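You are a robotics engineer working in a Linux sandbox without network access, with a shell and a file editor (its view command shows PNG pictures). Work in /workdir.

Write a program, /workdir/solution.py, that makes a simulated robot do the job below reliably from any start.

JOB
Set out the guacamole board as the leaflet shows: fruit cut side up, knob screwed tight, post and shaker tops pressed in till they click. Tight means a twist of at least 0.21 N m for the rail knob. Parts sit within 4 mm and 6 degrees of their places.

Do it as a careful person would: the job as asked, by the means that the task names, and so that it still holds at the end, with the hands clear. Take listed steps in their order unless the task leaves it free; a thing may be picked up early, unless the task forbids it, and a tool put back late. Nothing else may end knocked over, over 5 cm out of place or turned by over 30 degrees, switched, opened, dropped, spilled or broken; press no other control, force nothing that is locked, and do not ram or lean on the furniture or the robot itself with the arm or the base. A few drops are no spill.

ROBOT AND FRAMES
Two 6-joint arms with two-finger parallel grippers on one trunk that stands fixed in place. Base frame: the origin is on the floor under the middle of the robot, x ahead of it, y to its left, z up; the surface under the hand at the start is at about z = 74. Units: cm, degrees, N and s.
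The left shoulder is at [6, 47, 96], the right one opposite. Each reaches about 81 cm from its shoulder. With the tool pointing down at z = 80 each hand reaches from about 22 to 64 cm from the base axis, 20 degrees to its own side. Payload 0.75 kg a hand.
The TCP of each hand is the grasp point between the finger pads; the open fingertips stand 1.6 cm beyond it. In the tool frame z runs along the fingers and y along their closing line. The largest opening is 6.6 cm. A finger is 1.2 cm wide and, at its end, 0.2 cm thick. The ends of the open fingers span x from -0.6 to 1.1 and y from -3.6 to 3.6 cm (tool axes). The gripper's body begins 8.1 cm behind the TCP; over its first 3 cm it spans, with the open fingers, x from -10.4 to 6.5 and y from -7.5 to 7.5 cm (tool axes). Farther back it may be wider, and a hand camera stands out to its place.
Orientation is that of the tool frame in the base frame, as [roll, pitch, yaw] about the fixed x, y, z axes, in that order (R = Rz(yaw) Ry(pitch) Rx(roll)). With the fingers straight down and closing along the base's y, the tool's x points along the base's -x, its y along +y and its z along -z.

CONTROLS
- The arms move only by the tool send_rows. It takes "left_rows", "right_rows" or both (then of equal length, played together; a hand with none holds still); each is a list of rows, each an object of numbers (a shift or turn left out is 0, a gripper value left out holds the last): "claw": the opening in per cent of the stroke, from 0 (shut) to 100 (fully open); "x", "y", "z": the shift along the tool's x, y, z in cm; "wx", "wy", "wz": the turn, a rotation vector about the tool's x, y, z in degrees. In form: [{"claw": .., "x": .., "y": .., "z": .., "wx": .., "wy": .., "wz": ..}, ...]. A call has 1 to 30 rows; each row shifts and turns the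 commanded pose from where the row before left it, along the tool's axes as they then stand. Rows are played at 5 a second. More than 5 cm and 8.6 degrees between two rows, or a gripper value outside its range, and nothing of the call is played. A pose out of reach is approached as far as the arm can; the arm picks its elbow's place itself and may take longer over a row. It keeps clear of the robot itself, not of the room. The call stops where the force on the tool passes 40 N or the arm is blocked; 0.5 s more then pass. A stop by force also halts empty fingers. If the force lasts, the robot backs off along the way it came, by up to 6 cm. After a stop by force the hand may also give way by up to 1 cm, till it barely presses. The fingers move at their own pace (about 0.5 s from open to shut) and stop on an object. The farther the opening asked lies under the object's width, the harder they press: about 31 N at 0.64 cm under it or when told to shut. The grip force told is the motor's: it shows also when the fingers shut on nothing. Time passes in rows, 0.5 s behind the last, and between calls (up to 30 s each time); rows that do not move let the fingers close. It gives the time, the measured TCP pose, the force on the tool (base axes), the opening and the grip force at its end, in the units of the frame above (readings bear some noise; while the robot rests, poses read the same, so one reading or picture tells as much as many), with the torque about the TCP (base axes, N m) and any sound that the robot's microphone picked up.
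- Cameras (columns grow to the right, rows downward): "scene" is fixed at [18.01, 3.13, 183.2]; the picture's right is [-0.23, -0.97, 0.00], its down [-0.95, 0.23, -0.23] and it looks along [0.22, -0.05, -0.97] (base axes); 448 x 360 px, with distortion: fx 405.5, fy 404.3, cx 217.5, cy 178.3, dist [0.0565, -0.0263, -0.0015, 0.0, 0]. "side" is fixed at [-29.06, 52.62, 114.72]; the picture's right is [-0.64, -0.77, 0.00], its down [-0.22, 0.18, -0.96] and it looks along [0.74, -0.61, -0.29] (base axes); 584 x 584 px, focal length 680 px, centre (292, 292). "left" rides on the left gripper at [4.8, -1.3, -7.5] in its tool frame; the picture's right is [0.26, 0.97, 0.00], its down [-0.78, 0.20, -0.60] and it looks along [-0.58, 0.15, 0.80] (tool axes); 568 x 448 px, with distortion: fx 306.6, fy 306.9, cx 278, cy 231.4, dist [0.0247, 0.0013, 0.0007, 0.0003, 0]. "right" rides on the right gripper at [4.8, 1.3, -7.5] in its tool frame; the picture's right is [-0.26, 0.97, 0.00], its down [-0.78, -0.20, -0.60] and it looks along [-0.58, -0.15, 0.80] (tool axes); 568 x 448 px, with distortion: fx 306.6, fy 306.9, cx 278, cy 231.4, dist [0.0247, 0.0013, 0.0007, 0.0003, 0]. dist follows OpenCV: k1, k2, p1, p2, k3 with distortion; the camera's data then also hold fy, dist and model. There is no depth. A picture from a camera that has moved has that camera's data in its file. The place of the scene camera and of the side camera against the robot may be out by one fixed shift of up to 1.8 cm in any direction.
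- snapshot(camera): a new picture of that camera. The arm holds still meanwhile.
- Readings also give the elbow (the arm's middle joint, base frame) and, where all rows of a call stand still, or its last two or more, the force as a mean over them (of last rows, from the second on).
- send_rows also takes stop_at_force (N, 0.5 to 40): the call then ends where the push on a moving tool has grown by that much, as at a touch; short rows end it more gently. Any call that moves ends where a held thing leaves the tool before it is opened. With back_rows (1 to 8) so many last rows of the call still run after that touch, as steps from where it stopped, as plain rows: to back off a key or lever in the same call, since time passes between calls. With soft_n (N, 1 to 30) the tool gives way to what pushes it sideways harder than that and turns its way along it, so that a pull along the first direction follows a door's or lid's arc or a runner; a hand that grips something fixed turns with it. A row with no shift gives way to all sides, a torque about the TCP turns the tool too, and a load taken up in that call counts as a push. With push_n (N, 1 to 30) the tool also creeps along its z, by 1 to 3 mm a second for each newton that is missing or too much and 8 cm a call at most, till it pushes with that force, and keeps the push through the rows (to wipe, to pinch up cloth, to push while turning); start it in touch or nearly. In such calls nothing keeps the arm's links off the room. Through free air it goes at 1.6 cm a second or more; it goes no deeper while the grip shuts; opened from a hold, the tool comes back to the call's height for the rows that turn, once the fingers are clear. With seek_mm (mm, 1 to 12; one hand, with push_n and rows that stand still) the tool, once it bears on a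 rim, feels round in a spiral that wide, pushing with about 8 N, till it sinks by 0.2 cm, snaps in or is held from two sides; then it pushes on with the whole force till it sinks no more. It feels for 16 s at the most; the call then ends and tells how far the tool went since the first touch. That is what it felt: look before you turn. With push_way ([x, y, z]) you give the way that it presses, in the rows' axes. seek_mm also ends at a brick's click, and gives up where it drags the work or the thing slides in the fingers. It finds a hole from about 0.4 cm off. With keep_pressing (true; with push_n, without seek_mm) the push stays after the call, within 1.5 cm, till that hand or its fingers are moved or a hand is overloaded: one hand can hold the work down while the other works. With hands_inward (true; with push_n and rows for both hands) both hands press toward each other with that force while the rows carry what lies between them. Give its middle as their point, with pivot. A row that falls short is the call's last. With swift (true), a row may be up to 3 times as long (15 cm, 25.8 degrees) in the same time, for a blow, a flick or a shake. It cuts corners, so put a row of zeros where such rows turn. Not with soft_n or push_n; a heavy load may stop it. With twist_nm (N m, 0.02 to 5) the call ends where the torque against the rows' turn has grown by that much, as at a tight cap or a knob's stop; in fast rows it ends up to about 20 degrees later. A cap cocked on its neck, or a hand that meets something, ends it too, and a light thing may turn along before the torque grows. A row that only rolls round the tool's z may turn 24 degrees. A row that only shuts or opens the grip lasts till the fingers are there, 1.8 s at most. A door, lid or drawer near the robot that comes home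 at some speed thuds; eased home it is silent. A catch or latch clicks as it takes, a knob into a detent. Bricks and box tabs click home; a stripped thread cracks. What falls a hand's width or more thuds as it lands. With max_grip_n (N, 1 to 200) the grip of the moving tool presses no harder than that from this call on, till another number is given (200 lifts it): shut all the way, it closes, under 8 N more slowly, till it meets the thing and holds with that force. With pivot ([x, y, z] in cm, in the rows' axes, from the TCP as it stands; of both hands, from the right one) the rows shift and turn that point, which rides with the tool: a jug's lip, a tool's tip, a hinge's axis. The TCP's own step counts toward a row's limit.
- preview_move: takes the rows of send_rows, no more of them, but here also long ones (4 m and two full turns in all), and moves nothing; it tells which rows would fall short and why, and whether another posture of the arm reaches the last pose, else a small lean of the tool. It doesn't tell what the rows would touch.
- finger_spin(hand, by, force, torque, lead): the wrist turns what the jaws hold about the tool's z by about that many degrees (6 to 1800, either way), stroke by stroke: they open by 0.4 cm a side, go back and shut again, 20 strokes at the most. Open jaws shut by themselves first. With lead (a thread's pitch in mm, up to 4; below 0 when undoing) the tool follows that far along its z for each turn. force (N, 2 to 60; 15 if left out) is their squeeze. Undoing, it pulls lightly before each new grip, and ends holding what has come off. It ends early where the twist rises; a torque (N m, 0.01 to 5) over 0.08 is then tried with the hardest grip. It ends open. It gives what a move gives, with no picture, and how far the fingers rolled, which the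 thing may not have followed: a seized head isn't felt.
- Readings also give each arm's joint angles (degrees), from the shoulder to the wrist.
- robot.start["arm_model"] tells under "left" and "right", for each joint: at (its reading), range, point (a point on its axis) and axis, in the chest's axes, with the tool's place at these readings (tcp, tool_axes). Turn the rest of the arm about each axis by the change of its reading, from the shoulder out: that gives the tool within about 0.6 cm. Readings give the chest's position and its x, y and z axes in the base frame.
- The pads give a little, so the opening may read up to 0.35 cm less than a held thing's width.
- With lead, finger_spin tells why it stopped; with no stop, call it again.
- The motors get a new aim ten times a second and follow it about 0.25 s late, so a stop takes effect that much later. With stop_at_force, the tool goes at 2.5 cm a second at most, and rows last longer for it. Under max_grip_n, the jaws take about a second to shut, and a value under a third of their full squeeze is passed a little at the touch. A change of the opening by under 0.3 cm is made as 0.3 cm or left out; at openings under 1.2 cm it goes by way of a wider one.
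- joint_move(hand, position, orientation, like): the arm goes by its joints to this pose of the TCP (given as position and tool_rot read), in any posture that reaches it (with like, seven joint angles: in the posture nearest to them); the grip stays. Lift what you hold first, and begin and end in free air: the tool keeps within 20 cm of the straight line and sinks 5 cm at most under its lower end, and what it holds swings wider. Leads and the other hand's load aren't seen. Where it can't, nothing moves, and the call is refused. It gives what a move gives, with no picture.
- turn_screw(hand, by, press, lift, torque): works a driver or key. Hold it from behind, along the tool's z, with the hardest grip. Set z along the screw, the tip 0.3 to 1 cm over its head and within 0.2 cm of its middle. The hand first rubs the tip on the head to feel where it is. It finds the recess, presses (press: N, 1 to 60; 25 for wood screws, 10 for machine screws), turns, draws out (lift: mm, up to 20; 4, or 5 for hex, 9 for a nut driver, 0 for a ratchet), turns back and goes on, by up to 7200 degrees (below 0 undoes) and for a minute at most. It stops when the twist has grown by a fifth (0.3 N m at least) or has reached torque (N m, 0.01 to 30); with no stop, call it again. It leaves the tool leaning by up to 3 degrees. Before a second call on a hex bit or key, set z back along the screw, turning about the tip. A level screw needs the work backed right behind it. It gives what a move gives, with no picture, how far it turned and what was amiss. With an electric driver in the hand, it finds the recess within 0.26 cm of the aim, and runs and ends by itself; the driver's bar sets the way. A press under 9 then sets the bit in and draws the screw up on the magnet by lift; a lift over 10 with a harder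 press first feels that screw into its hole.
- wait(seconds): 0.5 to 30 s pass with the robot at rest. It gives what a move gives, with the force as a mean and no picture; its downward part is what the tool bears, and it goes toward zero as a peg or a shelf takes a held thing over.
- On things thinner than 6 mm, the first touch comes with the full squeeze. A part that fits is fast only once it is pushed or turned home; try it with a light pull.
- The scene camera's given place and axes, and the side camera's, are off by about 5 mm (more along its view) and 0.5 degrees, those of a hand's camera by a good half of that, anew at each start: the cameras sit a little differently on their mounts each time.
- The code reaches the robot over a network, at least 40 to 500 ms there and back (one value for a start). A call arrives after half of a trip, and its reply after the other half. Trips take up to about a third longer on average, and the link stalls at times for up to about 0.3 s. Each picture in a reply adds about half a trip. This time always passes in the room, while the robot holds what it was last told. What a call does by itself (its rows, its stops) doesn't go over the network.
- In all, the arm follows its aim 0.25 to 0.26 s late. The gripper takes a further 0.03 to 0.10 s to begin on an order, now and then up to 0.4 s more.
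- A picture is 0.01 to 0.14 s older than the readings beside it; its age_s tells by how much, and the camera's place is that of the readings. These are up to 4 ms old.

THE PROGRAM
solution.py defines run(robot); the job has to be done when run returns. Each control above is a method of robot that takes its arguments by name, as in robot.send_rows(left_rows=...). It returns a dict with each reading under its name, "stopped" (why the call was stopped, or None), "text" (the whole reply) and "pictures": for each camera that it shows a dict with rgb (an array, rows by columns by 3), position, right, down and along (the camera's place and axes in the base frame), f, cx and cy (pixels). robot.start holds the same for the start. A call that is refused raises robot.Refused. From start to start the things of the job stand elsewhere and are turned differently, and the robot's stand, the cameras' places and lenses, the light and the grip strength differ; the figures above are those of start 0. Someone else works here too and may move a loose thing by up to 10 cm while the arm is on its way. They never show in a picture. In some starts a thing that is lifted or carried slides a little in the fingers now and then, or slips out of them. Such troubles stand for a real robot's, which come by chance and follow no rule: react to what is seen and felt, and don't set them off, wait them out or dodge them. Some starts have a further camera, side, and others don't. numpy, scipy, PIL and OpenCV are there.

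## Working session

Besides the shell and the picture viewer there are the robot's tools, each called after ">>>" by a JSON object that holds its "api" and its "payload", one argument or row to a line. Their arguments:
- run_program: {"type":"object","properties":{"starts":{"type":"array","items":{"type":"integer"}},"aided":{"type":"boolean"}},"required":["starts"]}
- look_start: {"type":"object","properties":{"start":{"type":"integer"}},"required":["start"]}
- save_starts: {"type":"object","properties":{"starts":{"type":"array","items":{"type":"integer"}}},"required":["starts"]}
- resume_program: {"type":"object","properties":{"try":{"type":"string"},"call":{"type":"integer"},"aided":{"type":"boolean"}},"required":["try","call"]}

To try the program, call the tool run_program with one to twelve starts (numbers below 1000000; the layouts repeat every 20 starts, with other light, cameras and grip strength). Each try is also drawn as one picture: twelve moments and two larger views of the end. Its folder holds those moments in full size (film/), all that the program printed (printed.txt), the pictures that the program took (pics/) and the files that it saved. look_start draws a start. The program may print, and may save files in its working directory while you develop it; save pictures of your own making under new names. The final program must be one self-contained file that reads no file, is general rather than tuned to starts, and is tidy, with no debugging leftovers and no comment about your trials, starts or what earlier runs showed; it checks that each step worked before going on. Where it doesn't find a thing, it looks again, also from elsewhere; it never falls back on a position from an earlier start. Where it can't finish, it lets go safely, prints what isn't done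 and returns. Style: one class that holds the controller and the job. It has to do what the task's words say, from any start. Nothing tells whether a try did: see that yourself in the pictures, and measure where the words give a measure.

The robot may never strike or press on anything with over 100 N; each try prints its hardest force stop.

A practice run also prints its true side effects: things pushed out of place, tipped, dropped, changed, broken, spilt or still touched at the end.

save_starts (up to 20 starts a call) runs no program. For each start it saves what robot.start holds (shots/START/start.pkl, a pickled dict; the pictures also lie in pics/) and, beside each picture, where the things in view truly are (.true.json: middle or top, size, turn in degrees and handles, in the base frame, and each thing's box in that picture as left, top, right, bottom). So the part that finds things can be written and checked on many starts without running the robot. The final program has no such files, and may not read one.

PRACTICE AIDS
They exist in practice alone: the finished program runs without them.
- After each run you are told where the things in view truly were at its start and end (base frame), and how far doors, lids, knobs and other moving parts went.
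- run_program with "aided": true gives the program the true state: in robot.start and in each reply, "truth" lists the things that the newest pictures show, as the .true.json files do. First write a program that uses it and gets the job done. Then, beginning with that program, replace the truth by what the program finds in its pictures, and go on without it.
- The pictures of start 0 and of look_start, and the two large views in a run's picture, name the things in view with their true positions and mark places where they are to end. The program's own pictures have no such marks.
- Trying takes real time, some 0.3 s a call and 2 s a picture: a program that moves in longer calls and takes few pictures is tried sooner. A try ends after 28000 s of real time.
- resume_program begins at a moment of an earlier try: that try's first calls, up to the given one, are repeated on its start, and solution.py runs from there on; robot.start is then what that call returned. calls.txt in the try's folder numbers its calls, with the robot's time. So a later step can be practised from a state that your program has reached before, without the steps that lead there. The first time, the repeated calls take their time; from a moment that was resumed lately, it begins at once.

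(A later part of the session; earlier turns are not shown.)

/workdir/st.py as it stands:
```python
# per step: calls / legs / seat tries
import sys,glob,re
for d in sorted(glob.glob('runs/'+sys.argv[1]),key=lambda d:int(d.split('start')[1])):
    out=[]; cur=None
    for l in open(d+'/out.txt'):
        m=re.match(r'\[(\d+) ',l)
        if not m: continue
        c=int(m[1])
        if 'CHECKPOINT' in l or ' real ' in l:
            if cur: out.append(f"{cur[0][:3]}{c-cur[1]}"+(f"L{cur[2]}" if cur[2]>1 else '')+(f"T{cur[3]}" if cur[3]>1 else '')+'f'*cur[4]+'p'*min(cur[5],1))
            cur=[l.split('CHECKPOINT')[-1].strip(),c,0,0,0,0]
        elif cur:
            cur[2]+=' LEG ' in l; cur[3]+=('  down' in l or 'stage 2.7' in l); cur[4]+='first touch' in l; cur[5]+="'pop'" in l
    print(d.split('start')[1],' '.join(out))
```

>>> {"api": "run_program", "payload": {
  "starts": [141,143,144,145,146,150,151,152,154,155,157,158],
  "aided": true
}}

```text
start 141: the program ran to its end; ended at 1039 s after 668 calls; force stops 0; side effects: none; picture: runs/022_start141/film.png
truly, at the start (base frame, cm): guacamole board middle [42.9, -4.0, 75.2], turned -86.0 degrees; cup rail middle [24.6, -5.0, 74.6], turned -90.0 degrees; onion cup middle [49.7, -30.2, 77.1], turned -90.0 degrees; tomato cup middle [42.7, 23.5, 77.1], turned -96.0 degrees; cilantro cup middle [34.6, 25.4, 77.1], turned -91.0 degrees; chili cup middle [62.0, -31.3, 76.6], turned -15.0 degrees; stone mortar middle [47.5, 39.2, 77.4], turned 116.0 degrees; stone pestle middle [42.2, -42.2, 78.0], turned -90.0 degrees; halved avocado middle [35.6, 35.3, 75.9], turned 89.0 degrees; halved lime middle [28.8, -30.8, 75.8], turned -90.0 degrees; halved avocado middle [28.2, 35.5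, 75.9], turned 89.0 degrees; halved lime middle [28.5, -43.7, 75.8], turned 78.0 degrees; salt pot middle [42.4, -29.4, 76.6], turned -90.0 degrees; pepper pot middle [42.4, -35.8, 76.6], turned -90.0 degrees; rail post middle [51.3, 28.3, 77.4], turned 131.0 degrees; rail knob middle [26.4, 24.4, 76.3], turned 114.0 degrees
truly, at the end (base frame, cm): guacamole board middle [42.9, -4.0, 75.2], turned -86.0 degrees; cup rail middle [50.6, -3.4, 79.2], turned 94.0 degrees; onion cup middle [50.0, 7.5, 78.9], turned -128.0 degrees; tomato cup middle [50.4, 1.2, 78.9], turned -84.0 degrees; cilantro cup middle [51.0, -8.1, 78.9], turned -102.0 degrees; chili cup middle [51.4, -14.3, 78.9], turned 33.0 degrees; stone mortar middle [38.7, -4.4, 78.2], turned 33.0 degrees; stone pestle middle [44.9, -10.3, 78.8], turned -108.0 degrees; halved avocado middle [41.4, 7.2, 76.7], turned 91.0 degrees; halved lime middle [35.3, -13.4, 76.7], turned -150.0 degrees; halved avocado middle [34.3, 6.7, 76.7], turned 94.0 degrees; halved lime middle [35.8, -19.3, 76.7], turned -162.0 degrees; salt pot middle [41.4, -14.2, 77.4], turned -43.0 degrees; pepper pot middle [41.8, -19.1, 77.4], turned -33.0 degrees; rail post middle [50.6, -3.4, 78.2], turned 5.0 degrees; rail knob middle [50.6, -3.4, 81.6], turned -169.0 degrees
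The board is set out.

start 143: the program ran to its end; ended at 1197 s after 657 calls; force stops 0; side effects: none; picture: runs/022_start143/film.png
truly, at the start (base frame, cm): guacamole board middle [48.1, -4.8, 75.2], turned -89.0 degrees; cup rail middle [30.8, -4.9, 74.6], turned -90.0 degrees; onion cup middle [65.5, -39.6, 76.6], turned 0.0 degrees; tomato cup middle [47.4, 22.8, 77.1], turned -88.0 degrees; cilantro cup middle [39.8, 22.5, 77.1], turned -88.0 degrees; chili cup middle [65.1, -31.1, 76.6], turned -157.0 degrees; stone mortar middle [51.2, 32.6, 77.4], turned -88.0 degrees; stone pestle middle [47.2, -42.2, 78.0], turned -90.0 degrees; halved avocado middle [40.2, 32.5, 75.9], turned 92.0 degrees; halved lime middle [33.8, -30.8, 75.8], turned -90.0 degrees; halved avocado middle [32.8, 32.2, 75.9], turned 92.0 degrees; halved lime middle [31.6, -38.5, 75.8], turned -2.0 degrees; salt pot middle [47.4, -29.4, 76.6], turned -90.0 degrees; pepper pot middle [47.4, -35.8, 76.6], turned -90.0 degrees; rail post middle [63.1, 29.4, 75.2], turned -102.0 degrees; rail knob middle [31.4, 23.0, 76.3], turned 165.0 degrees
truly, at the end (base frame, cm): guacamole board middle [48.0, -4.9, 75.2], turned -90.0 degrees; cup rail middle [55.8, -4.8, 79.2], turned 91.0 degrees; onion cup middle [55.7, 6.0, 78.9], turned 51.0 degrees; tomato cup middle [55.8, -0.2, 78.9], turned 172.0 degrees; cilantro cup middle [55.8, -9.6, 78.9], turned -114.0 degrees; chili cup middle [55.8, -15.8, 78.9], turned -117.0 degrees; stone mortar middle [43.8, -4.8, 78.2], turned 150.0 degrees; stone pestle middle [49.5, -11.3, 78.8], turned -119.0 degrees; halved avocado middle [39.7, 6.4, 76.7], turned 91.0 degrees; halved lime middle [39.7, -13.8, 76.7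], turned -93.0 degrees; halved avocado middle [47.1, 6.3, 76.7], turned 91.0 degrees; halved lime middle [39.9, -19.6, 76.7], turned 107.0 degrees; salt pot middle [45.8, -14.9, 77.4], turned -43.0 degrees; pepper pot middle [45.8, -19.9, 77.4], turned -38.0 degrees; rail post middle [55.8, -4.9, 78.2], turned -88.0 degrees; rail knob middle [55.8, -4.9, 81.6], turned 25.0 degrees
Trying again: the tomato cup slipped out of the fingers.
The board is set out.

start 144: the program ran to its end; ended at 1153 s after 719 calls; force stops 0; side effects: none; picture: runs/022_start144/film.png
truly, at the start (base frame, cm): guacamole board middle [48.6, -7.7, 75.2], turned -86.0 degrees; cup rail middle [29.7, -1.1, 74.6], turned -87.0 degrees; onion cup middle [64.4, -32.5, 76.6], turned -155.0 degrees; tomato cup middle [46.9, 21.4, 77.1], turned -87.0 degrees; cilantro cup middle [41.1, 18.8, 77.1], turned -93.0 degrees; chili cup middle [53.9, -42.8, 77.1], turned -115.0 degrees; stone mortar middle [59.5, 35.8, 77.1], turned 8.0 degrees; stone pestle middle [46.3, -46.2, 78.0], turned -88.0 degrees; halved avocado middle [39.6, 31.0, 75.9], turned 93.0 degrees; halved lime middle [32.6, -35.2, 75.8], turned -88.0 degrees; halved avocado middle [32.2, 30.6, 75.9], turned 93.0 degrees; halved lime middle [32.8, -44.0, 75.8], turned -88.0 degrees; salt pot middle [46.1, -33.4, 76.6], turned -88.0 degrees; pepper pot middle [46.3, -39.8, 76.6], turned -88.0 degrees; rail post middle [56.0, 19.9, 77.4], turned -49.0 degrees; rail knob middle [32.1, 20.6, 76.3], turned -87.0 degrees
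truly, at the end (base frame, cm): guacamole board middle [48.5, -7.8, 75.2], turned -87.0 degrees; cup rail middle [56.3, -7.3, 79.2], turned 93.0 degrees; onion cup middle [55.7, 3.5, 78.9], turned -158.0 degrees; tomato cup middle [56.0, -2.6, 78.9], turned 174.0 degrees; cilantro cup middle [56.5, -12.0, 78.9], turned -69.0 degrees; chili cup middle [56.8, -18.2, 78.9], turned -68.0 degrees; stone mortar middle [44.4, -7.9, 78.2], turned -87.0 degrees; stone pestle middle [50.4, -14.1, 78.8], turned -104.0 degrees; halved avocado middle [40.0, 2.9, 76.7], turned 95.0 degrees; halved lime middle [40.7, -17.1, 76.7], turned -74.0 degrees; halved avocado middle [47.1, 3.3, 76.7], turned 93.0 degrees; halved lime middle [41.3, -22.8, 76.7], turned 37.0 degrees; salt pot middle [46.9, -17.9, 77.4], turned -48.0 degrees; pepper pot middle [47.2, -22.9, 77.4], turned -20.0 degrees; rail post middle [56.3, -7.3, 78.2], turned -88.0 degrees; rail knob middle [56.3, -7.3, 81.6], turned -176.0 degrees
Trying again: the salt pot is not seen where it was.
Trying again: the avocado has turned too far in the fingers.
The board is set out.

start 145: the program ran to its end; ended at 1147 s after 694 calls; force stops 0; side effects: none; picture: runs/022_start145/film.png
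truly, at the start (base frame, cm): guacamole board middle [49.1, -9.0, 75.2], turned -95.0 degrees; cup rail middle [29.7, -12.2, 74.6], turned -92.0 degrees; onion cup middle [55.4, -32.5, 77.1], turned 44.0 degrees; tomato cup middle [46.4, 19.4, 77.1], turned -93.0 degrees; cilantro cup middle [38.8, 19.9, 77.1], turned -93.0 degrees; chili cup middle [68.3, -44.8, 76.6], turned -9.0 degrees; stone mortar middle [53.9, 30.8, 77.4], turned -111.0 degrees; stone pestle middle [47.2, -47.2, 78.0], turned -90.0 degrees; halved avocado middle [40.2, 29.7, 75.9], turned 87.0 degrees; halved lime middle [32.4, -34.3, 75.8], turned 149.0 degrees; halved avocado middle [32.8, 30.2, 75.9], turned 87.0 degrees; halved lime middle [35.3, -46.6, 75.8], turned 164.0 degrees; salt pot middle [47.4, -34.4, 76.6], turned -90.0 degrees; pepper pot middle [47.4, -40.8, 76.6], turned -90.0 degrees; rail post middle [55.9, 19.1, 77.4], turned 94.0 degrees; rail knob middle [31.3, 18.7, 76.3], turned -27.0 degrees
truly, at the end (base frame, cm): guacamole board middle [49.0, -9.1, 75.2], turned -95.0 degrees; cup rail middle [56.7, -9.7, 79.2], turned 85.0 degrees; onion cup middle [57.7, 1.2, 78.9], turned 6.0 degrees; tomato cup middle [57.2, -5.0, 78.9], turned -34.0 degrees; cilantro cup middle [56.3, -14.4, 78.9], turned -109.0 degrees; chili cup middle [55.9, -20.6, 78.9], turned 28.0 degrees; stone mortar middle [44.8, -8.8, 78.2], turned -96.0 degrees; stone pestle middle [50.0, -15.6, 78.8], turned -114.0 degrees; halved avocado middle [49.2, 2.5, 76.7], turned 85.0 degrees; halved lime middle [39.6, -23.0, 76.7], turned -107.0 degrees; halved avocado middle [42.0, 2.9, 76.7], turned 86.0 degrees; halved lime middle [39.9, -17.2, 76.7], turned 140.0 degrees; salt pot middle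 [45.9, -18.8, 77.4], turned -56.0 degrees; pepper pot middle [45.4, -23.8, 77.4], turned -47.0 degrees; rail post middle [56.7, -9.7, 78.2], turned -3.0 degrees; rail knob middle [56.7, -9.7, 81.6], turned -78.0 degrees
The board is set out.

start 146: the program ran to its end; ended at 1620 s after 776 calls; force stops 0; side effects: none; picture: runs/022_start146/film.png
truly, at the start (base frame, cm): guacamole board middle [54.2, -3.7, 75.2], turned -88.0 degrees; cup rail middle [35.8, -0.7, 74.6], turned -89.0 degrees; onion cup middle [59.7, -30.2, 77.1], turned -90.0 degrees; tomato cup middle [52.3, 20.9, 77.1], turned -12.0 degrees; cilantro cup middle [44.2, 22.2, 77.1], turned -87.0 degrees; chili cup middle [73.6, -37.0, 76.6], turned 15.0 degrees; stone mortar middle [56.7, 39.8, 77.3], turned -63.0 degrees; stone pestle middle [55.4, -41.7, 78.0], turned 40.0 degrees; halved avocado middle [44.5, 32.2, 75.9], turned 93.0 degrees; halved lime middle [38.8, -30.8, 75.8], turned -90.0 degrees; halved avocado middle [34.8, 31.1, 75.9], turned -88.0 degrees; halved lime middle [38.5, -43.8, 75.8], turned -54.0 degrees; salt pot middle [52.4, -29.4, 76.6], turned -90.0 degrees; pepper pot middle [54.0, -34.6, 76.6], turned 69.0 degrees; rail post middle [66.4, 25.2, 76.9], turned 9.0 degrees; rail knob middle [37.0, 21.9, 76.3], turned -87.0 degrees
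truly, at the end (base frame, cm): guacamole board middle [54.1, -3.8, 75.2], turned -89.0 degrees; cup rail middle [61.9, -3.6, 79.2], turned -87.0 degrees; onion cup middle [61.4, 7.3, 78.9], turned -42.0 degrees; tomato cup middle [61.7, 1.1, 78.9], turned -97.0 degrees; cilantro cup middle [62.1, -8.3, 78.9], turned -20.0 degrees; chili cup middle [62.3, -14.4, 78.9], turned 57.0 degrees; stone mortar middle [49.9, -3.8, 78.2], turned 152.0 degrees; stone pestle middle [55.9, -10.1, 78.8], turned 70.0 degrees; halved avocado middle [52.9, 7.4, 76.7], turned 92.0 degrees; halved lime middle [46.2, -18.7, 76.7], turned 16.0 degrees; halved avocado middle [45.7, 7.2, 76.7], turned 92.0 degrees; halved lime middle [46.2, -12.8, 76.7], turned 37.0 degrees; salt pot middle [52.2, -13.8, 77.4], turned -50.0 degrees; pepper pot middle [52.3, -18.9, 77.4], turned 117.0 degrees; rail post middle [61.9, -3.6, 78.2], turned 180.0 degrees; rail knob middle [61.9, -3.6, 81.6], turned 153.0 degrees
Trying again: the salt pot is not seen where it was.
The board is set out.

start 150: the program ran to its end; ended at 1147 s after 663 calls; force stops 0; side effects: none; picture: runs/022_start150/film.png
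truly, at the start (base frame, cm): guacamole board middle [48.1, -11.9, 75.2], turned -85.0 degrees; cup rail middle [29.2, -14.8, 74.6], turned -88.0 degrees; onion cup middle [61.9, -40.4, 76.6], turned 53.0 degrees; tomato cup middle [47.6, 15.5, 77.1], turned -94.0 degrees; cilantro cup middle [40.0, 16.1, 77.1], turned -94.0 degrees; chili cup middle [70.7, -45.6, 76.6], turned -142.0 degrees; stone mortar middle [52.5, 24.8, 77.4], turned -94.0 degrees; stone pestle middle [47.2, -52.2, 78.0], turned -90.0 degrees; halved avocado middle [41.6, 26.0, 75.9], turned 86.0 degrees; halved lime middle [33.4, -43.2, 75.8], turned -179.0 degrees; halved avocado middle [32.9, 26.1, 75.9], turned -9.0 degrees; halved lime middle [33.8, -49.6, 75.8], turned -90.0 degrees; salt pot middle [48.2, -40.1, 76.6], turned -36.0 degrees; pepper pot middle [52.2, -46.6, 76.6], turned 66.0 degrees; rail post middle [56.3, 12.9, 77.4], turned 8.0 degrees; rail knob middle [34.5, 14.9, 76.3], turned 179.0 degrees
truly, at the end (base frame, cm): guacamole board middle [48.0, -12.0, 75.2], turned -85.0 degrees; cup rail middle [55.7, -11.4, 79.2], turned -85.0 degrees; onion cup middle [54.7, -0.5, 78.9], turned 111.0 degrees; tomato cup middle [55.3, -6.7, 78.9], turned 179.0 degrees; cilantro cup middle [56.2, -16.1, 78.9], turned -86.0 degrees; chili cup middle [56.7, -22.2, 78.9], turned -84.0 degrees; stone mortar middle [43.8, -12.3, 78.2], turned 33.0 degrees; stone pestle middle [50.1, -18.2, 78.8], turned -96.0 degrees; halved avocado middle [39.1, -1.5, 76.7], turned 94.0 degrees; halved lime middle [40.5, -21.4, 76.7], turned 154.0 degrees; halved avocado middle [46.4, -0.8, 76.7], turned 94.0 degrees; halved lime middle [40.9, -27.5, 76.7], turned 53.0 degrees; salt pot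 middle [46.5, -22.2, 77.4], turned 31.0 degrees; pepper pot middle [46.9, -27.1, 77.4], turned 127.0 degrees; rail post middle [55.7, -11.4, 78.2], turned -87.0 degrees; rail knob middle [55.7, -11.4, 81.6], turned 139.0 degrees
Trying again: the mortar slipped out of the fingers.
Trying again: the avocado has turned too far in the fingers.
The board is set out.

start 151: the program ran to its end; ended at 1144 s after 670 calls; force stops 0; side effects: none; picture: runs/022_start151/film.png
truly, at the start (base frame, cm): guacamole board middle [49.8, -9.6, 75.2], turned -92.0 degrees; cup rail middle [31.5, -13.4, 74.6], turned -85.0 degrees; onion cup middle [55.1, -38.3, 77.1], turned -170.0 degrees; tomato cup middle [45.9, 16.7, 77.1], turned -94.0 degrees; cilantro cup middle [36.4, 17.5, 77.1], turned 179.0 degrees; chili cup middle [65.4, -35.3, 76.6], turned -119.0 degrees; stone mortar middle [51.7, 35.2, 77.1], turned -27.0 degrees; stone pestle middle [47.2, -47.2, 78.0], turned -90.0 degrees; halved avocado middle [39.8, 27.1, 75.9], turned 86.0 degrees; halved lime middle [54.1, -45.6, 75.8], turned 91.0 degrees; halved avocado middle [32.4, 27.6, 75.9], turned 86.0 degrees; halved lime middle [31.7, -40.7, 75.8], turned -86.0 degrees; salt pot middle [41.7, -35.4, 76.6], turned -61.0 degrees; pepper pot middle [48.6, -38.0, 76.6], turned 100.0 degrees; rail post middle [62.2, 19.3, 76.9], turned -37.0 degrees; rail knob middle [31.1, 17.8, 76.3], turned -94.0 degrees
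truly, at the end (base frame, cm): guacamole board middle [49.7, -9.7, 75.2], turned -92.0 degrees; cup rail middle [57.5, -9.9, 79.2], turned -93.0 degrees; onion cup middle [57.9, 1.0, 78.9], turned -86.0 degrees; tomato cup middle [57.7, -5.2, 78.9], turned 159.0 degrees; cilantro cup middle [57.3, -14.7, 78.9], turned -172.0 degrees; chili cup middle [57.0, -20.8, 78.9], turned -75.0 degrees; stone mortar middle [45.5, -9.5, 78.2], turned -90.0 degrees; stone pestle middle [51.1, -16.1, 78.8], turned -110.0 degrees; halved avocado middle [42.1, 1.8, 76.7], turned 87.0 degrees; halved lime middle [41.0, -18.3, 76.7], turned 121.0 degrees; halved avocado middle [49.1, 1.7, 76.7], turned 88.0 degrees; halved lime middle [41.0, -24.0, 76.7], turned 32.0 degrees; salt pot middle [47.2, -19.5, 77.4], turned -14.0 degrees; pepper pot middle [46.9, -24.6, 77.4], turned 158.0 degrees; rail post middle [57.5, -9.9, 78.2], turned -90.0 degrees; rail knob middle [57.5, -9.9, 81.6], turned -146.0 degrees
Trying again: the avocado has turned too far in the fingers.
The board is set out.

start 152: the program ran to its end; ended at 1218 s after 719 calls; force stops 0; side effects: none; picture: runs/022_start152/film.png
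truly, at the start (base frame, cm): guacamole board middle [48.2, -2.2, 75.2], turned -88.0 degrees; cup rail middle [30.3, 1.4, 74.6], turned -89.0 degrees; onion cup middle [53.1, -27.1, 77.1], turned 135.0 degrees; tomato cup middle [46.6, 24.4, 77.1], turned 90.0 degrees; cilantro cup middle [38.2, 24.6, 77.1], turned -87.0 degrees; chili cup middle [66.1, -33.0, 76.6], turned -86.0 degrees; stone mortar middle [50.2, 38.3, 77.4], turned -174.0 degrees; stone pestle middle [46.8, -41.6, 78.0], turned -90.0 degrees; halved avocado middle [38.4, 34.6, 75.9], turned 93.0 degrees; halved lime middle [33.5, -30.1, 75.8], turned -90.0 degrees; halved avocado middle [31.0, 34.1, 75.9], turned 93.0 degrees; halved lime middle [32.1, -40.9, 75.8], turned -60.0 degrees; salt pot middle [54.2, -40.2, 76.6], turned -151.0 degrees; pepper pot middle [47.1, -35.2, 76.6], turned -90.0 degrees; rail post middle [63.4, 30.9, 76.9], turned 40.0 degrees; rail knob middle [30.1, 23.2, 76.3], turned 41.0 degrees
truly, at the end (base frame, cm): guacamole board middle [47.9, -2.4, 75.2], turned -88.0 degrees; cup rail middle [55.7, -2.2, 79.2], turned -88.0 degrees; onion cup middle [55.4, 8.7, 78.9], turned -175.0 degrees; tomato cup middle [55.6, 2.5, 78.9], turned -13.0 degrees; cilantro cup middle [55.8, -6.9, 78.9], turned -98.0 degrees; chili cup middle [56.0, -13.0, 78.9], turned -44.0 degrees; stone mortar middle [43.7, -2.5, 78.2], turned 32.0 degrees; stone pestle middle [49.6, -8.7, 78.8], turned -121.0 degrees; halved avocado middle [46.9, 8.7, 76.8], turned 92.0 degrees; halved lime middle [39.9, -17.3, 76.7], turned 14.0 degrees; halved avocado middle [39.5, 8.5, 76.7], turned 92.0 degrees; halved lime middle [40.0, -11.3, 76.7], turned -41.0 degrees; salt pot middle [45.9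, -12.5, 77.4], turned -99.0 degrees; pepper pot middle [46.1, -17.4, 77.4], turned -32.0 degrees; rail post middle [55.7, -2.2, 78.2], turned 1.0 degrees; rail knob middle [55.7, -2.2, 81.6], turned 108.0 degrees
Trying again: the tomato cup is not seen where it was.
The board is set out.

start 154: the program ran to its end; ended at 1511 s after 840 calls; force stops 0; side effects: none; picture: runs/022_start154/film.png
truly, at the start (base frame, cm): guacamole board middle [53.2, -8.5, 75.2], turned -90.0 degrees; cup rail middle [35.1, -11.3, 74.6], turned -85.0 degrees; onion cup middle [67.4, -43.5, 76.6], turned -8.0 degrees; tomato cup middle [51.2, 18.2, 77.1], turned -87.0 degrees; cilantro cup middle [43.6, 17.7, 77.1], turned -87.0 degrees; chili cup middle [61.6, -33.6, 77.1], turned -110.0 degrees; stone mortar middle [54.8, 28.0, 77.4], turned -87.0 degrees; stone pestle middle [51.5, -46.9, 78.0], turned -91.0 degrees; halved avocado middle [44.1, 27.3, 75.9], turned -84.0 degrees; halved lime middle [38.4, -35.2, 75.8], turned -91.0 degrees; halved avocado middle [35.2, 29.2, 75.9], turned 105.0 degrees; halved lime middle [38.2, -44.0, 75.8], turned -91.0 degrees; salt pot middle [53.7, -34.8, 76.6], turned 20.0 degrees; pepper pot middle [51.9, -40.5, 76.6], turned -91.0 degrees; rail post middle [61.1, 16.2, 77.4], turned -64.0 degrees; rail knob middle [35.6, 14.3, 76.3], turned 115.0 degrees
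truly, at the end (base frame, cm): guacamole board middle [53.0, -8.6, 75.2], turned -90.0 degrees; cup rail middle [60.8, -8.7, 79.2], turned -90.0 degrees; onion cup middle [60.7, 2.3, 78.9], turned -9.0 degrees; tomato cup middle [60.7, -3.9, 78.9], turned -136.0 degrees; cilantro cup middle [60.8, -13.4, 78.9], turned -119.0 degrees; chili cup middle [60.8, -19.6, 78.9], turned -77.0 degrees; stone mortar middle [48.8, -8.6, 78.2], turned 31.0 degrees; stone pestle middle [54.5, -15.0, 78.8], turned -110.0 degrees; halved avocado middle [52.1, 2.6, 76.7], turned 90.0 degrees; halved lime middle [44.8, -23.2, 76.7], turned 14.0 degrees; halved avocado middle [45.0, 2.6, 76.7], turned 90.0 degrees; halved lime middle [44.7, -17.3, 76.7], turned -111.0 degrees; salt pot middle [50.7, -18.7, 77.4], turned 61.0 degrees; pepper pot middle [50.6, -23.6, 77.4], turned -40.0 degrees; rail post middle [60.8, -8.7, 78.2], turned -92.0 degrees; rail knob middle [60.8, -8.7, 81.6], turned 73.0 degrees
Trying again: the mortar slipped out of the fingers.
Trying again: the mortar did not go in.
Trying again: the avocado has turned too far in the fingers.
The board is set out.

start 155: the program ran to its end; ended at 1159 s after 693 calls; force stops 0; side effects: none; picture: runs/022_start155/film.png
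truly, at the start (base frame, cm): guacamole board middle [49.8, -8.0, 75.2], turned -88.0 degrees; cup rail middle [31.6, -9.8, 74.6], turned -85.0 degrees; onion cup middle [56.5, -36.2, 77.1], turned 174.0 degrees; tomato cup middle [46.7, 19.6, 77.1], turned -89.0 degrees; cilantro cup middle [39.1, 19.5, 77.1], turned -89.0 degrees; chili cup middle [66.0, -43.6, 76.6], turned -29.0 degrees; stone mortar middle [54.0, 31.0, 77.4], turned -154.0 degrees; stone pestle middle [45.3, -43.1, 78.0], turned -41.0 degrees; halved avocado middle [39.9, 29.1, 75.9], turned -60.0 degrees; halved lime middle [33.8, -35.8, 75.8], turned -90.0 degrees; halved avocado middle [30.6, 27.0, 75.9], turned -96.0 degrees; halved lime middle [31.5, -47.2, 75.8], turned -104.0 degrees; salt pot middle [47.4, -34.4, 76.6], turned -90.0 degrees; pepper pot middle [39.9, -42.1, 76.6], turned -94.0 degrees; rail post middle [62.7, 15.4, 76.9], turned 4.0 degrees; rail knob middle [33.9, 16.6, 76.3], turned 17.0 degrees
truly, at the end (base frame, cm): guacamole board middle [49.8, -8.0, 75.2], turned -88.0 degrees; cup rail middle [57.6, -7.8, 79.2], turned -88.0 degrees; onion cup middle [57.2, 3.1, 78.9], turned -96.0 degrees; tomato cup middle [57.4, -3.0, 78.9], turned -36.0 degrees; cilantro cup middle [57.7, -12.5, 78.9], turned -112.0 degrees; chili cup middle [57.9, -18.7, 78.9], turned 21.0 degrees; stone mortar middle [45.6, -8.1, 78.2], turned -87.0 degrees; stone pestle middle [51.6, -14.4, 78.8], turned -66.0 degrees; halved avocado middle [48.6, 3.3, 76.7], turned 92.0 degrees; halved lime middle [42.1, -22.8, 76.7], turned 19.0 degrees; halved avocado middle [41.3, 3.1, 76.7], turned 92.0 degrees; halved lime middle [42.0, -16.9, 76.7], turned -133.0 degrees; salt pot middle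 [47.8, -18.1, 77.4], turned -34.0 degrees; pepper pot middle [48.0, -23.1, 77.4], turned -29.0 degrees; rail post middle [57.6, -7.8, 78.2], turned -89.0 degrees; rail knob middle [57.6, -7.8, 81.6], turned -30.0 degrees
The board is set out.

start 157: the program ran to its end; ended at 1029 s after 633 calls; force stops 0; side effects: none; picture: runs/022_start157/film.png
truly, at the start (base frame, cm): guacamole board middle [44.7, -8.6, 75.2], turned -89.0 degrees; cup rail middle [27.5, -14.1, 74.6], turned -89.0 degrees; onion cup middle [63.3, -34.8, 76.6], turned 106.0 degrees; tomato cup middle [43.3, 18.0, 77.1], turned -86.0 degrees; cilantro cup middle [35.7, 17.5, 77.1], turned -86.0 degrees; chili cup middle [49.7, -43.0, 77.1], turned -90.0 degrees; stone mortar middle [46.8, 27.9, 77.4], turned -86.0 degrees; stone pestle middle [42.2, -47.2, 78.0], turned -90.0 degrees; halved avocado middle [35.8, 27.5, 75.9], turned 94.0 degrees; halved lime middle [27.9, -37.1, 75.8], turned -75.0 degrees; halved avocado middle [28.4, 26.9, 75.9], turned 94.0 degrees; halved lime middle [28.8, -44.6, 75.8], turned -90.0 degrees; salt pot middle [41.0, -34.0, 76.6], turned 24.0 degrees; pepper pot middle [42.3, -39.3, 76.6], turned -179.0 degrees; rail post middle [49.4, 14.9, 77.4], turned -166.0 degrees; rail knob middle [30.0, 15.6, 76.3], turned -8.0 degrees
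truly, at the end (base frame, cm): guacamole board middle [44.6, -8.6, 75.2], turned -89.0 degrees; cup rail middle [52.4, -8.5, 79.2], turned -88.0 degrees; onion cup middle [52.1, 2.5, 78.9], turned 120.0 degrees; tomato cup middle [52.3, -3.7, 78.9], turned -174.0 degrees; cilantro cup middle [52.6, -13.2, 78.9], turned -70.0 degrees; chili cup middle [52.6, -19.3, 78.9], turned -42.0 degrees; stone mortar middle [40.4, -8.5, 78.2], turned 151.0 degrees; stone pestle middle [46.3, -15.0, 78.8], turned -108.0 degrees; halved avocado middle [43.7, 2.6, 76.7], turned 89.0 degrees; halved lime middle [36.5, -17.4, 76.7], turned -106.0 degrees; halved avocado middle [36.5, 2.7, 76.7], turned 91.0 degrees; halved lime middle [36.6, -23.6, 76.7], turned -138.0 degrees; salt pot middle [42.5, -18.6, 77.4], turned 30.0 degrees; pepper pot middle [42.6, -23.6, 77.4], turned -120.0 degrees; rail post middle [52.4, -8.4, 78.2], turned 92.0 degrees; rail knob middle [52.4, -8.4, 81.6], turned -53.0 degrees
The board is set out.

start 158: the program ran to its end; ended at 1254 s after 662 calls; force stops 0; side effects: none; picture: runs/022_start158/film.png
truly, at the start (base frame, cm): guacamole board middle [50.1, -9.5, 75.2], turned -87.0 degrees; cup rail middle [32.8, -10.9, 74.6], turned -88.0 degrees; onion cup middle [67.4, -41.1, 76.6], turned 119.0 degrees; tomato cup middle [47.6, 19.5, 77.1], turned -94.0 degrees; cilantro cup middle [40.0, 20.1, 77.1], turned -94.0 degrees; chili cup middle [56.9, -32.7, 77.1], turned -69.0 degrees; stone mortar middle [52.5, 28.8, 77.4], turned -94.0 degrees; stone pestle middle [47.2, -47.2, 78.0], turned -90.0 degrees; halved avocado middle [41.6, 30.0, 75.9], turned 86.0 degrees; halved lime middle [33.8, -35.8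, 75.8], turned -90.0 degrees; halved avocado middle [34.2, 30.5, 75.9], turned 86.0 degrees; halved lime middle [33.8, -44.6, 75.8], turned -90.0 degrees; salt pot middle [47.4, -34.4, 76.6], turned -90.0 degrees; pepper pot middle [47.4, -40.8, 76.6], turned -90.0 degrees; rail post middle [56.9, 16.5, 77.4], turned -32.0 degrees; rail knob middle [30.5, 18.0, 76.3], turned -128.0 degrees
truly, at the end (base frame, cm): guacamole board middle [50.1, -9.5, 75.2], turned -87.0 degrees; cup rail middle [57.9, -9.2, 79.2], turned -87.0 degrees; onion cup middle [57.3, 1.7, 78.9], turned 131.0 degrees; tomato cup middle [57.6, -4.4, 78.9], turned -43.0 degrees; cilantro cup middle [58.1, -13.8, 78.9], turned -115.0 degrees; chili cup middle [58.4, -20.0, 78.9], turned -29.0 degrees; stone mortar middle [45.9, -9.7, 78.2], turned 151.0 degrees; stone pestle middle [52.0, -15.9, 78.8], turned -110.0 degrees; halved avocado middle [48.7, 1.8, 76.7], turned 90.0 degrees; halved lime middle [42.7, -24.7, 76.7], turned 24.0 degrees; halved avocado middle [41.6, 1.3, 76.7], turned 93.0 degrees; halved lime middle [42.3, -18.7, 76.7], turned -98.0 degrees; salt pot middle [48.4, -19.7, 77.4], turned -38.0 degrees; pepper pot middle [48.6, -24.6, 77.4], turned -3.0 degrees; rail post middle [57.9, -9.1, 78.2], turned -87.0 degrees; rail knob middle [57.9, -9.1, 81.6], turned 172.0 degrees
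Trying again: the pepper pot is not seen where it was.
The board is set out.
```

```bash
cd /workdir && cp -r src src_022 && ls && python st.py '022*' && cat kn.py && wc -l src/*.py
```

```text
build.py
cal
cv.py
dr.py
dv.py
ed.py
exp.py
exp_a.py
exp_drop.py
exp_j.py
exp_k.py
exp_survey.py
explib.py
inn.py
kn.py
lg.py
lib.py
mont.py
mv.py
pics
py
rg.py
runs
shots
solution.py
src
src_019
src_020
src_022
st.py
start0
states
sv.py
tmp
141 pos22f rai46f kno24p scr118p oni24p pos11 tom26p pos9 cil39L2p pos9 chi21p pos10 mor41T2ff pes24 sal23 pep23 sha24 sha27f lim18 lim26 avo25 avo25 rev18
143 pos40L2f rai31 kno23fp scr133p oni35L2p tom39L2 cil41L2 chi25p pos10 mor27 pes23 sal22 pep20 sha25 sha20 lim18 lim22 avo24 avo26 rev18
144 pos40L2f rai24 kno19fp scr122p oni44L2p pos9 tom21p pos10 cil36L2p pos12 chi22p pos11 mor28 pes23 sal36L2 pep20 sha26 sha22 lim22 lim26 avo68L2T2 avo25 rev18
145 pos42L2f rai29 kno19 scr132p oni27p pos11 tom58T4p pos10 cil37L2p pos9 chi25p pos8 mor41T2f pes18 sal20 pep21 sha25 sha20 lim22 lim19 avo25 avo23 rev18
146 pos48L2f rai25 kno22 scr183p oni52L2T2p pos10 tom28p pos10 cil48L2T2p pos10 chi29p pos10 mor31f pes26f sal34L2 pep20 sha24 sha27 lim17 lim21 avo23 avo25 rev18
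150 pos36L2 rai23 kno20p scr111p oni24p pos9 tom26p pos11 cil27 chi23p pos12 mor54L2 pes23f sal21 pep19 sha23 sha21 lim18 lim24 avo20 avo66L2T2 rev17
151 pos43L2f rai27 kno19p scr122p oni23p pos10 tom31T2p pos9 cil25p pos11 chi24p pos10 mor29f pes21 sal32T2f pep23 sha23 sha25 lim23 lim21 avo45L2 avo21 rev18
152 pos39L2 rai34fp kno22p scr163p oni45L2p pos10 tom39L2 cil40L2 chi25p pos10 mor29 pes21 sal19 pep22 sha26 sha22 lim24 lim24 avo25 avo27 rev18
154 pos37L2 rai26fp kno22fp scr147p oni49L2p pos10 tom38L2p pos13 cil42L2p pos9 chi22p pos8 mor141L3T5fffff pes23 sal17 pep22 sha23 sha22 lim23 lim21 avo51L2T2 avo21 rev18
155 pos39L2 rai27f kno18p scr147p oni22p pos9 tom35T2p pos10 cil36L2 chi24p pos10 mor26f pes24f sal23f pep19 sha25 sha22 lim18 lim20 avo64L2T3 avo22 rev18
157 pos42L2 rai23 kno23p scr117p oni26p pos9 tom35T2p pos10 cil24p pos9 chi25 pos11 mor30 pes22 sal23 pep22 sha24 sha23 lim20 lim19 avo20 avo23 rev18
158 pos37L2 rai29 kno19p scr122p oni28p pos9 tom32T2p pos10 cil39L2p pos9 chi25p pos11 mor29f pes18 sal19f pep37L2 sha24 sha25 lim19 lim25 avo24 avo19 rev18
import sys,glob,re
for d in sorted(glob.glob('/workdir/runs/'+sys.argv[1]),key=lambda d:int(d.split('start')[1])):
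    on=False; s=''; last=None
    for l in open(d+'/out.txt'):
        if 'STROKE' in l: on=True; s+=' '.join(l.split()[3:])+': '
        if on and 'DONE' in l: s+=l.split('DONE knob')[-1].strip(); break
        if not on: continue
        if m:=re.search(r'turned (\d+) (\w+) (\S+) .* \[(.*?)\] \[',l):
            if m[1]!='16' or m[2]=='True': s+=f'<{"F" if m[1]=="200" else "l"}{"!" if m[2]=="True" else ""}{float(m[3]):.0f} t{m[4].split()[-1]}>'
        if m:=re.search(r'TRUTH rail knob.*yaw (\S+)',l):
            y=float(m[1])
            if last is not None: s+=f'{(last-y+60)%360-60:.0f} '
            last=y
    print(d.split('/')[-1],s)
   136 src/a_geo.py
   267 src/b_shape.py
   139 src/c_vis.py
   402 src/d_ctl.py
    99 src/dev.py
   334 src/e_see.py
    87 src/f_plan.py
   182 src/g_hand.py
   254 src/h_job.py
  1900 total
```

```bash
cd /workdir && cat build.py && ls runs | tail -20 && ls runs/022_start141
```

```text
#!/usr/bin/env python3
import sys,glob
src=''.join(open(f).read() for f in sorted(glob.glob('/workdir/src/?_*.py')))
dev=src+open('/workdir/src/dev.py').read()
open('/workdir/lib.py','w').write(dev)
if 'final' in sys.argv:
    out=''.join(l for l in src.splitlines(True) if not l.rstrip().endswith('#DBG'))
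else:
    out=dev+''.join('\n\n'+open(f).read() for f in sys.argv[1:] if f!='lib')
compile(out,'solution.py','exec')
if 'lib' not in sys.argv: open('/workdir/solution.py','w').write(out)
import dis,builtins,re
def _names(c):
    for i in dis.get_instructions(c):
        if i.opname in('LOAD_GLOBAL',): yield i.argval
    for k in c.co_consts:
        if hasattr(k,'co_code'): yield from _names(k)
G={'__name__':'x'}; c=compile(out,'solution.py','exec'); exec(c,G)
bad={n for n in _names(c) if n not in G and not hasattr(builtins,n)}
assigned={a for l in out.splitlines() if ' = ' in l for a in re.findall(r'self\.(\w+)',l.rsplit(' = ',1)[0])}
bad|={a for a in re.findall(r'self\.(\w+)',out) if a not in assigned and not hasattr(G['Job'],a)}
if bad: print('UNDEFINED',bad); sys.exit(1)
021_start120
021_start121
021_start124
021_start128
021_start130
021_start135
021_start137
021_start138
022_start141
022_start143
022_start144
022_start145
022_start146
022_start150
022_start151
022_start152
022_start154
022_start155
022_start157
022_start158
calls.txt
film
film.png
log.pkl
out.txt
pics
printed.txt
solution.py
```

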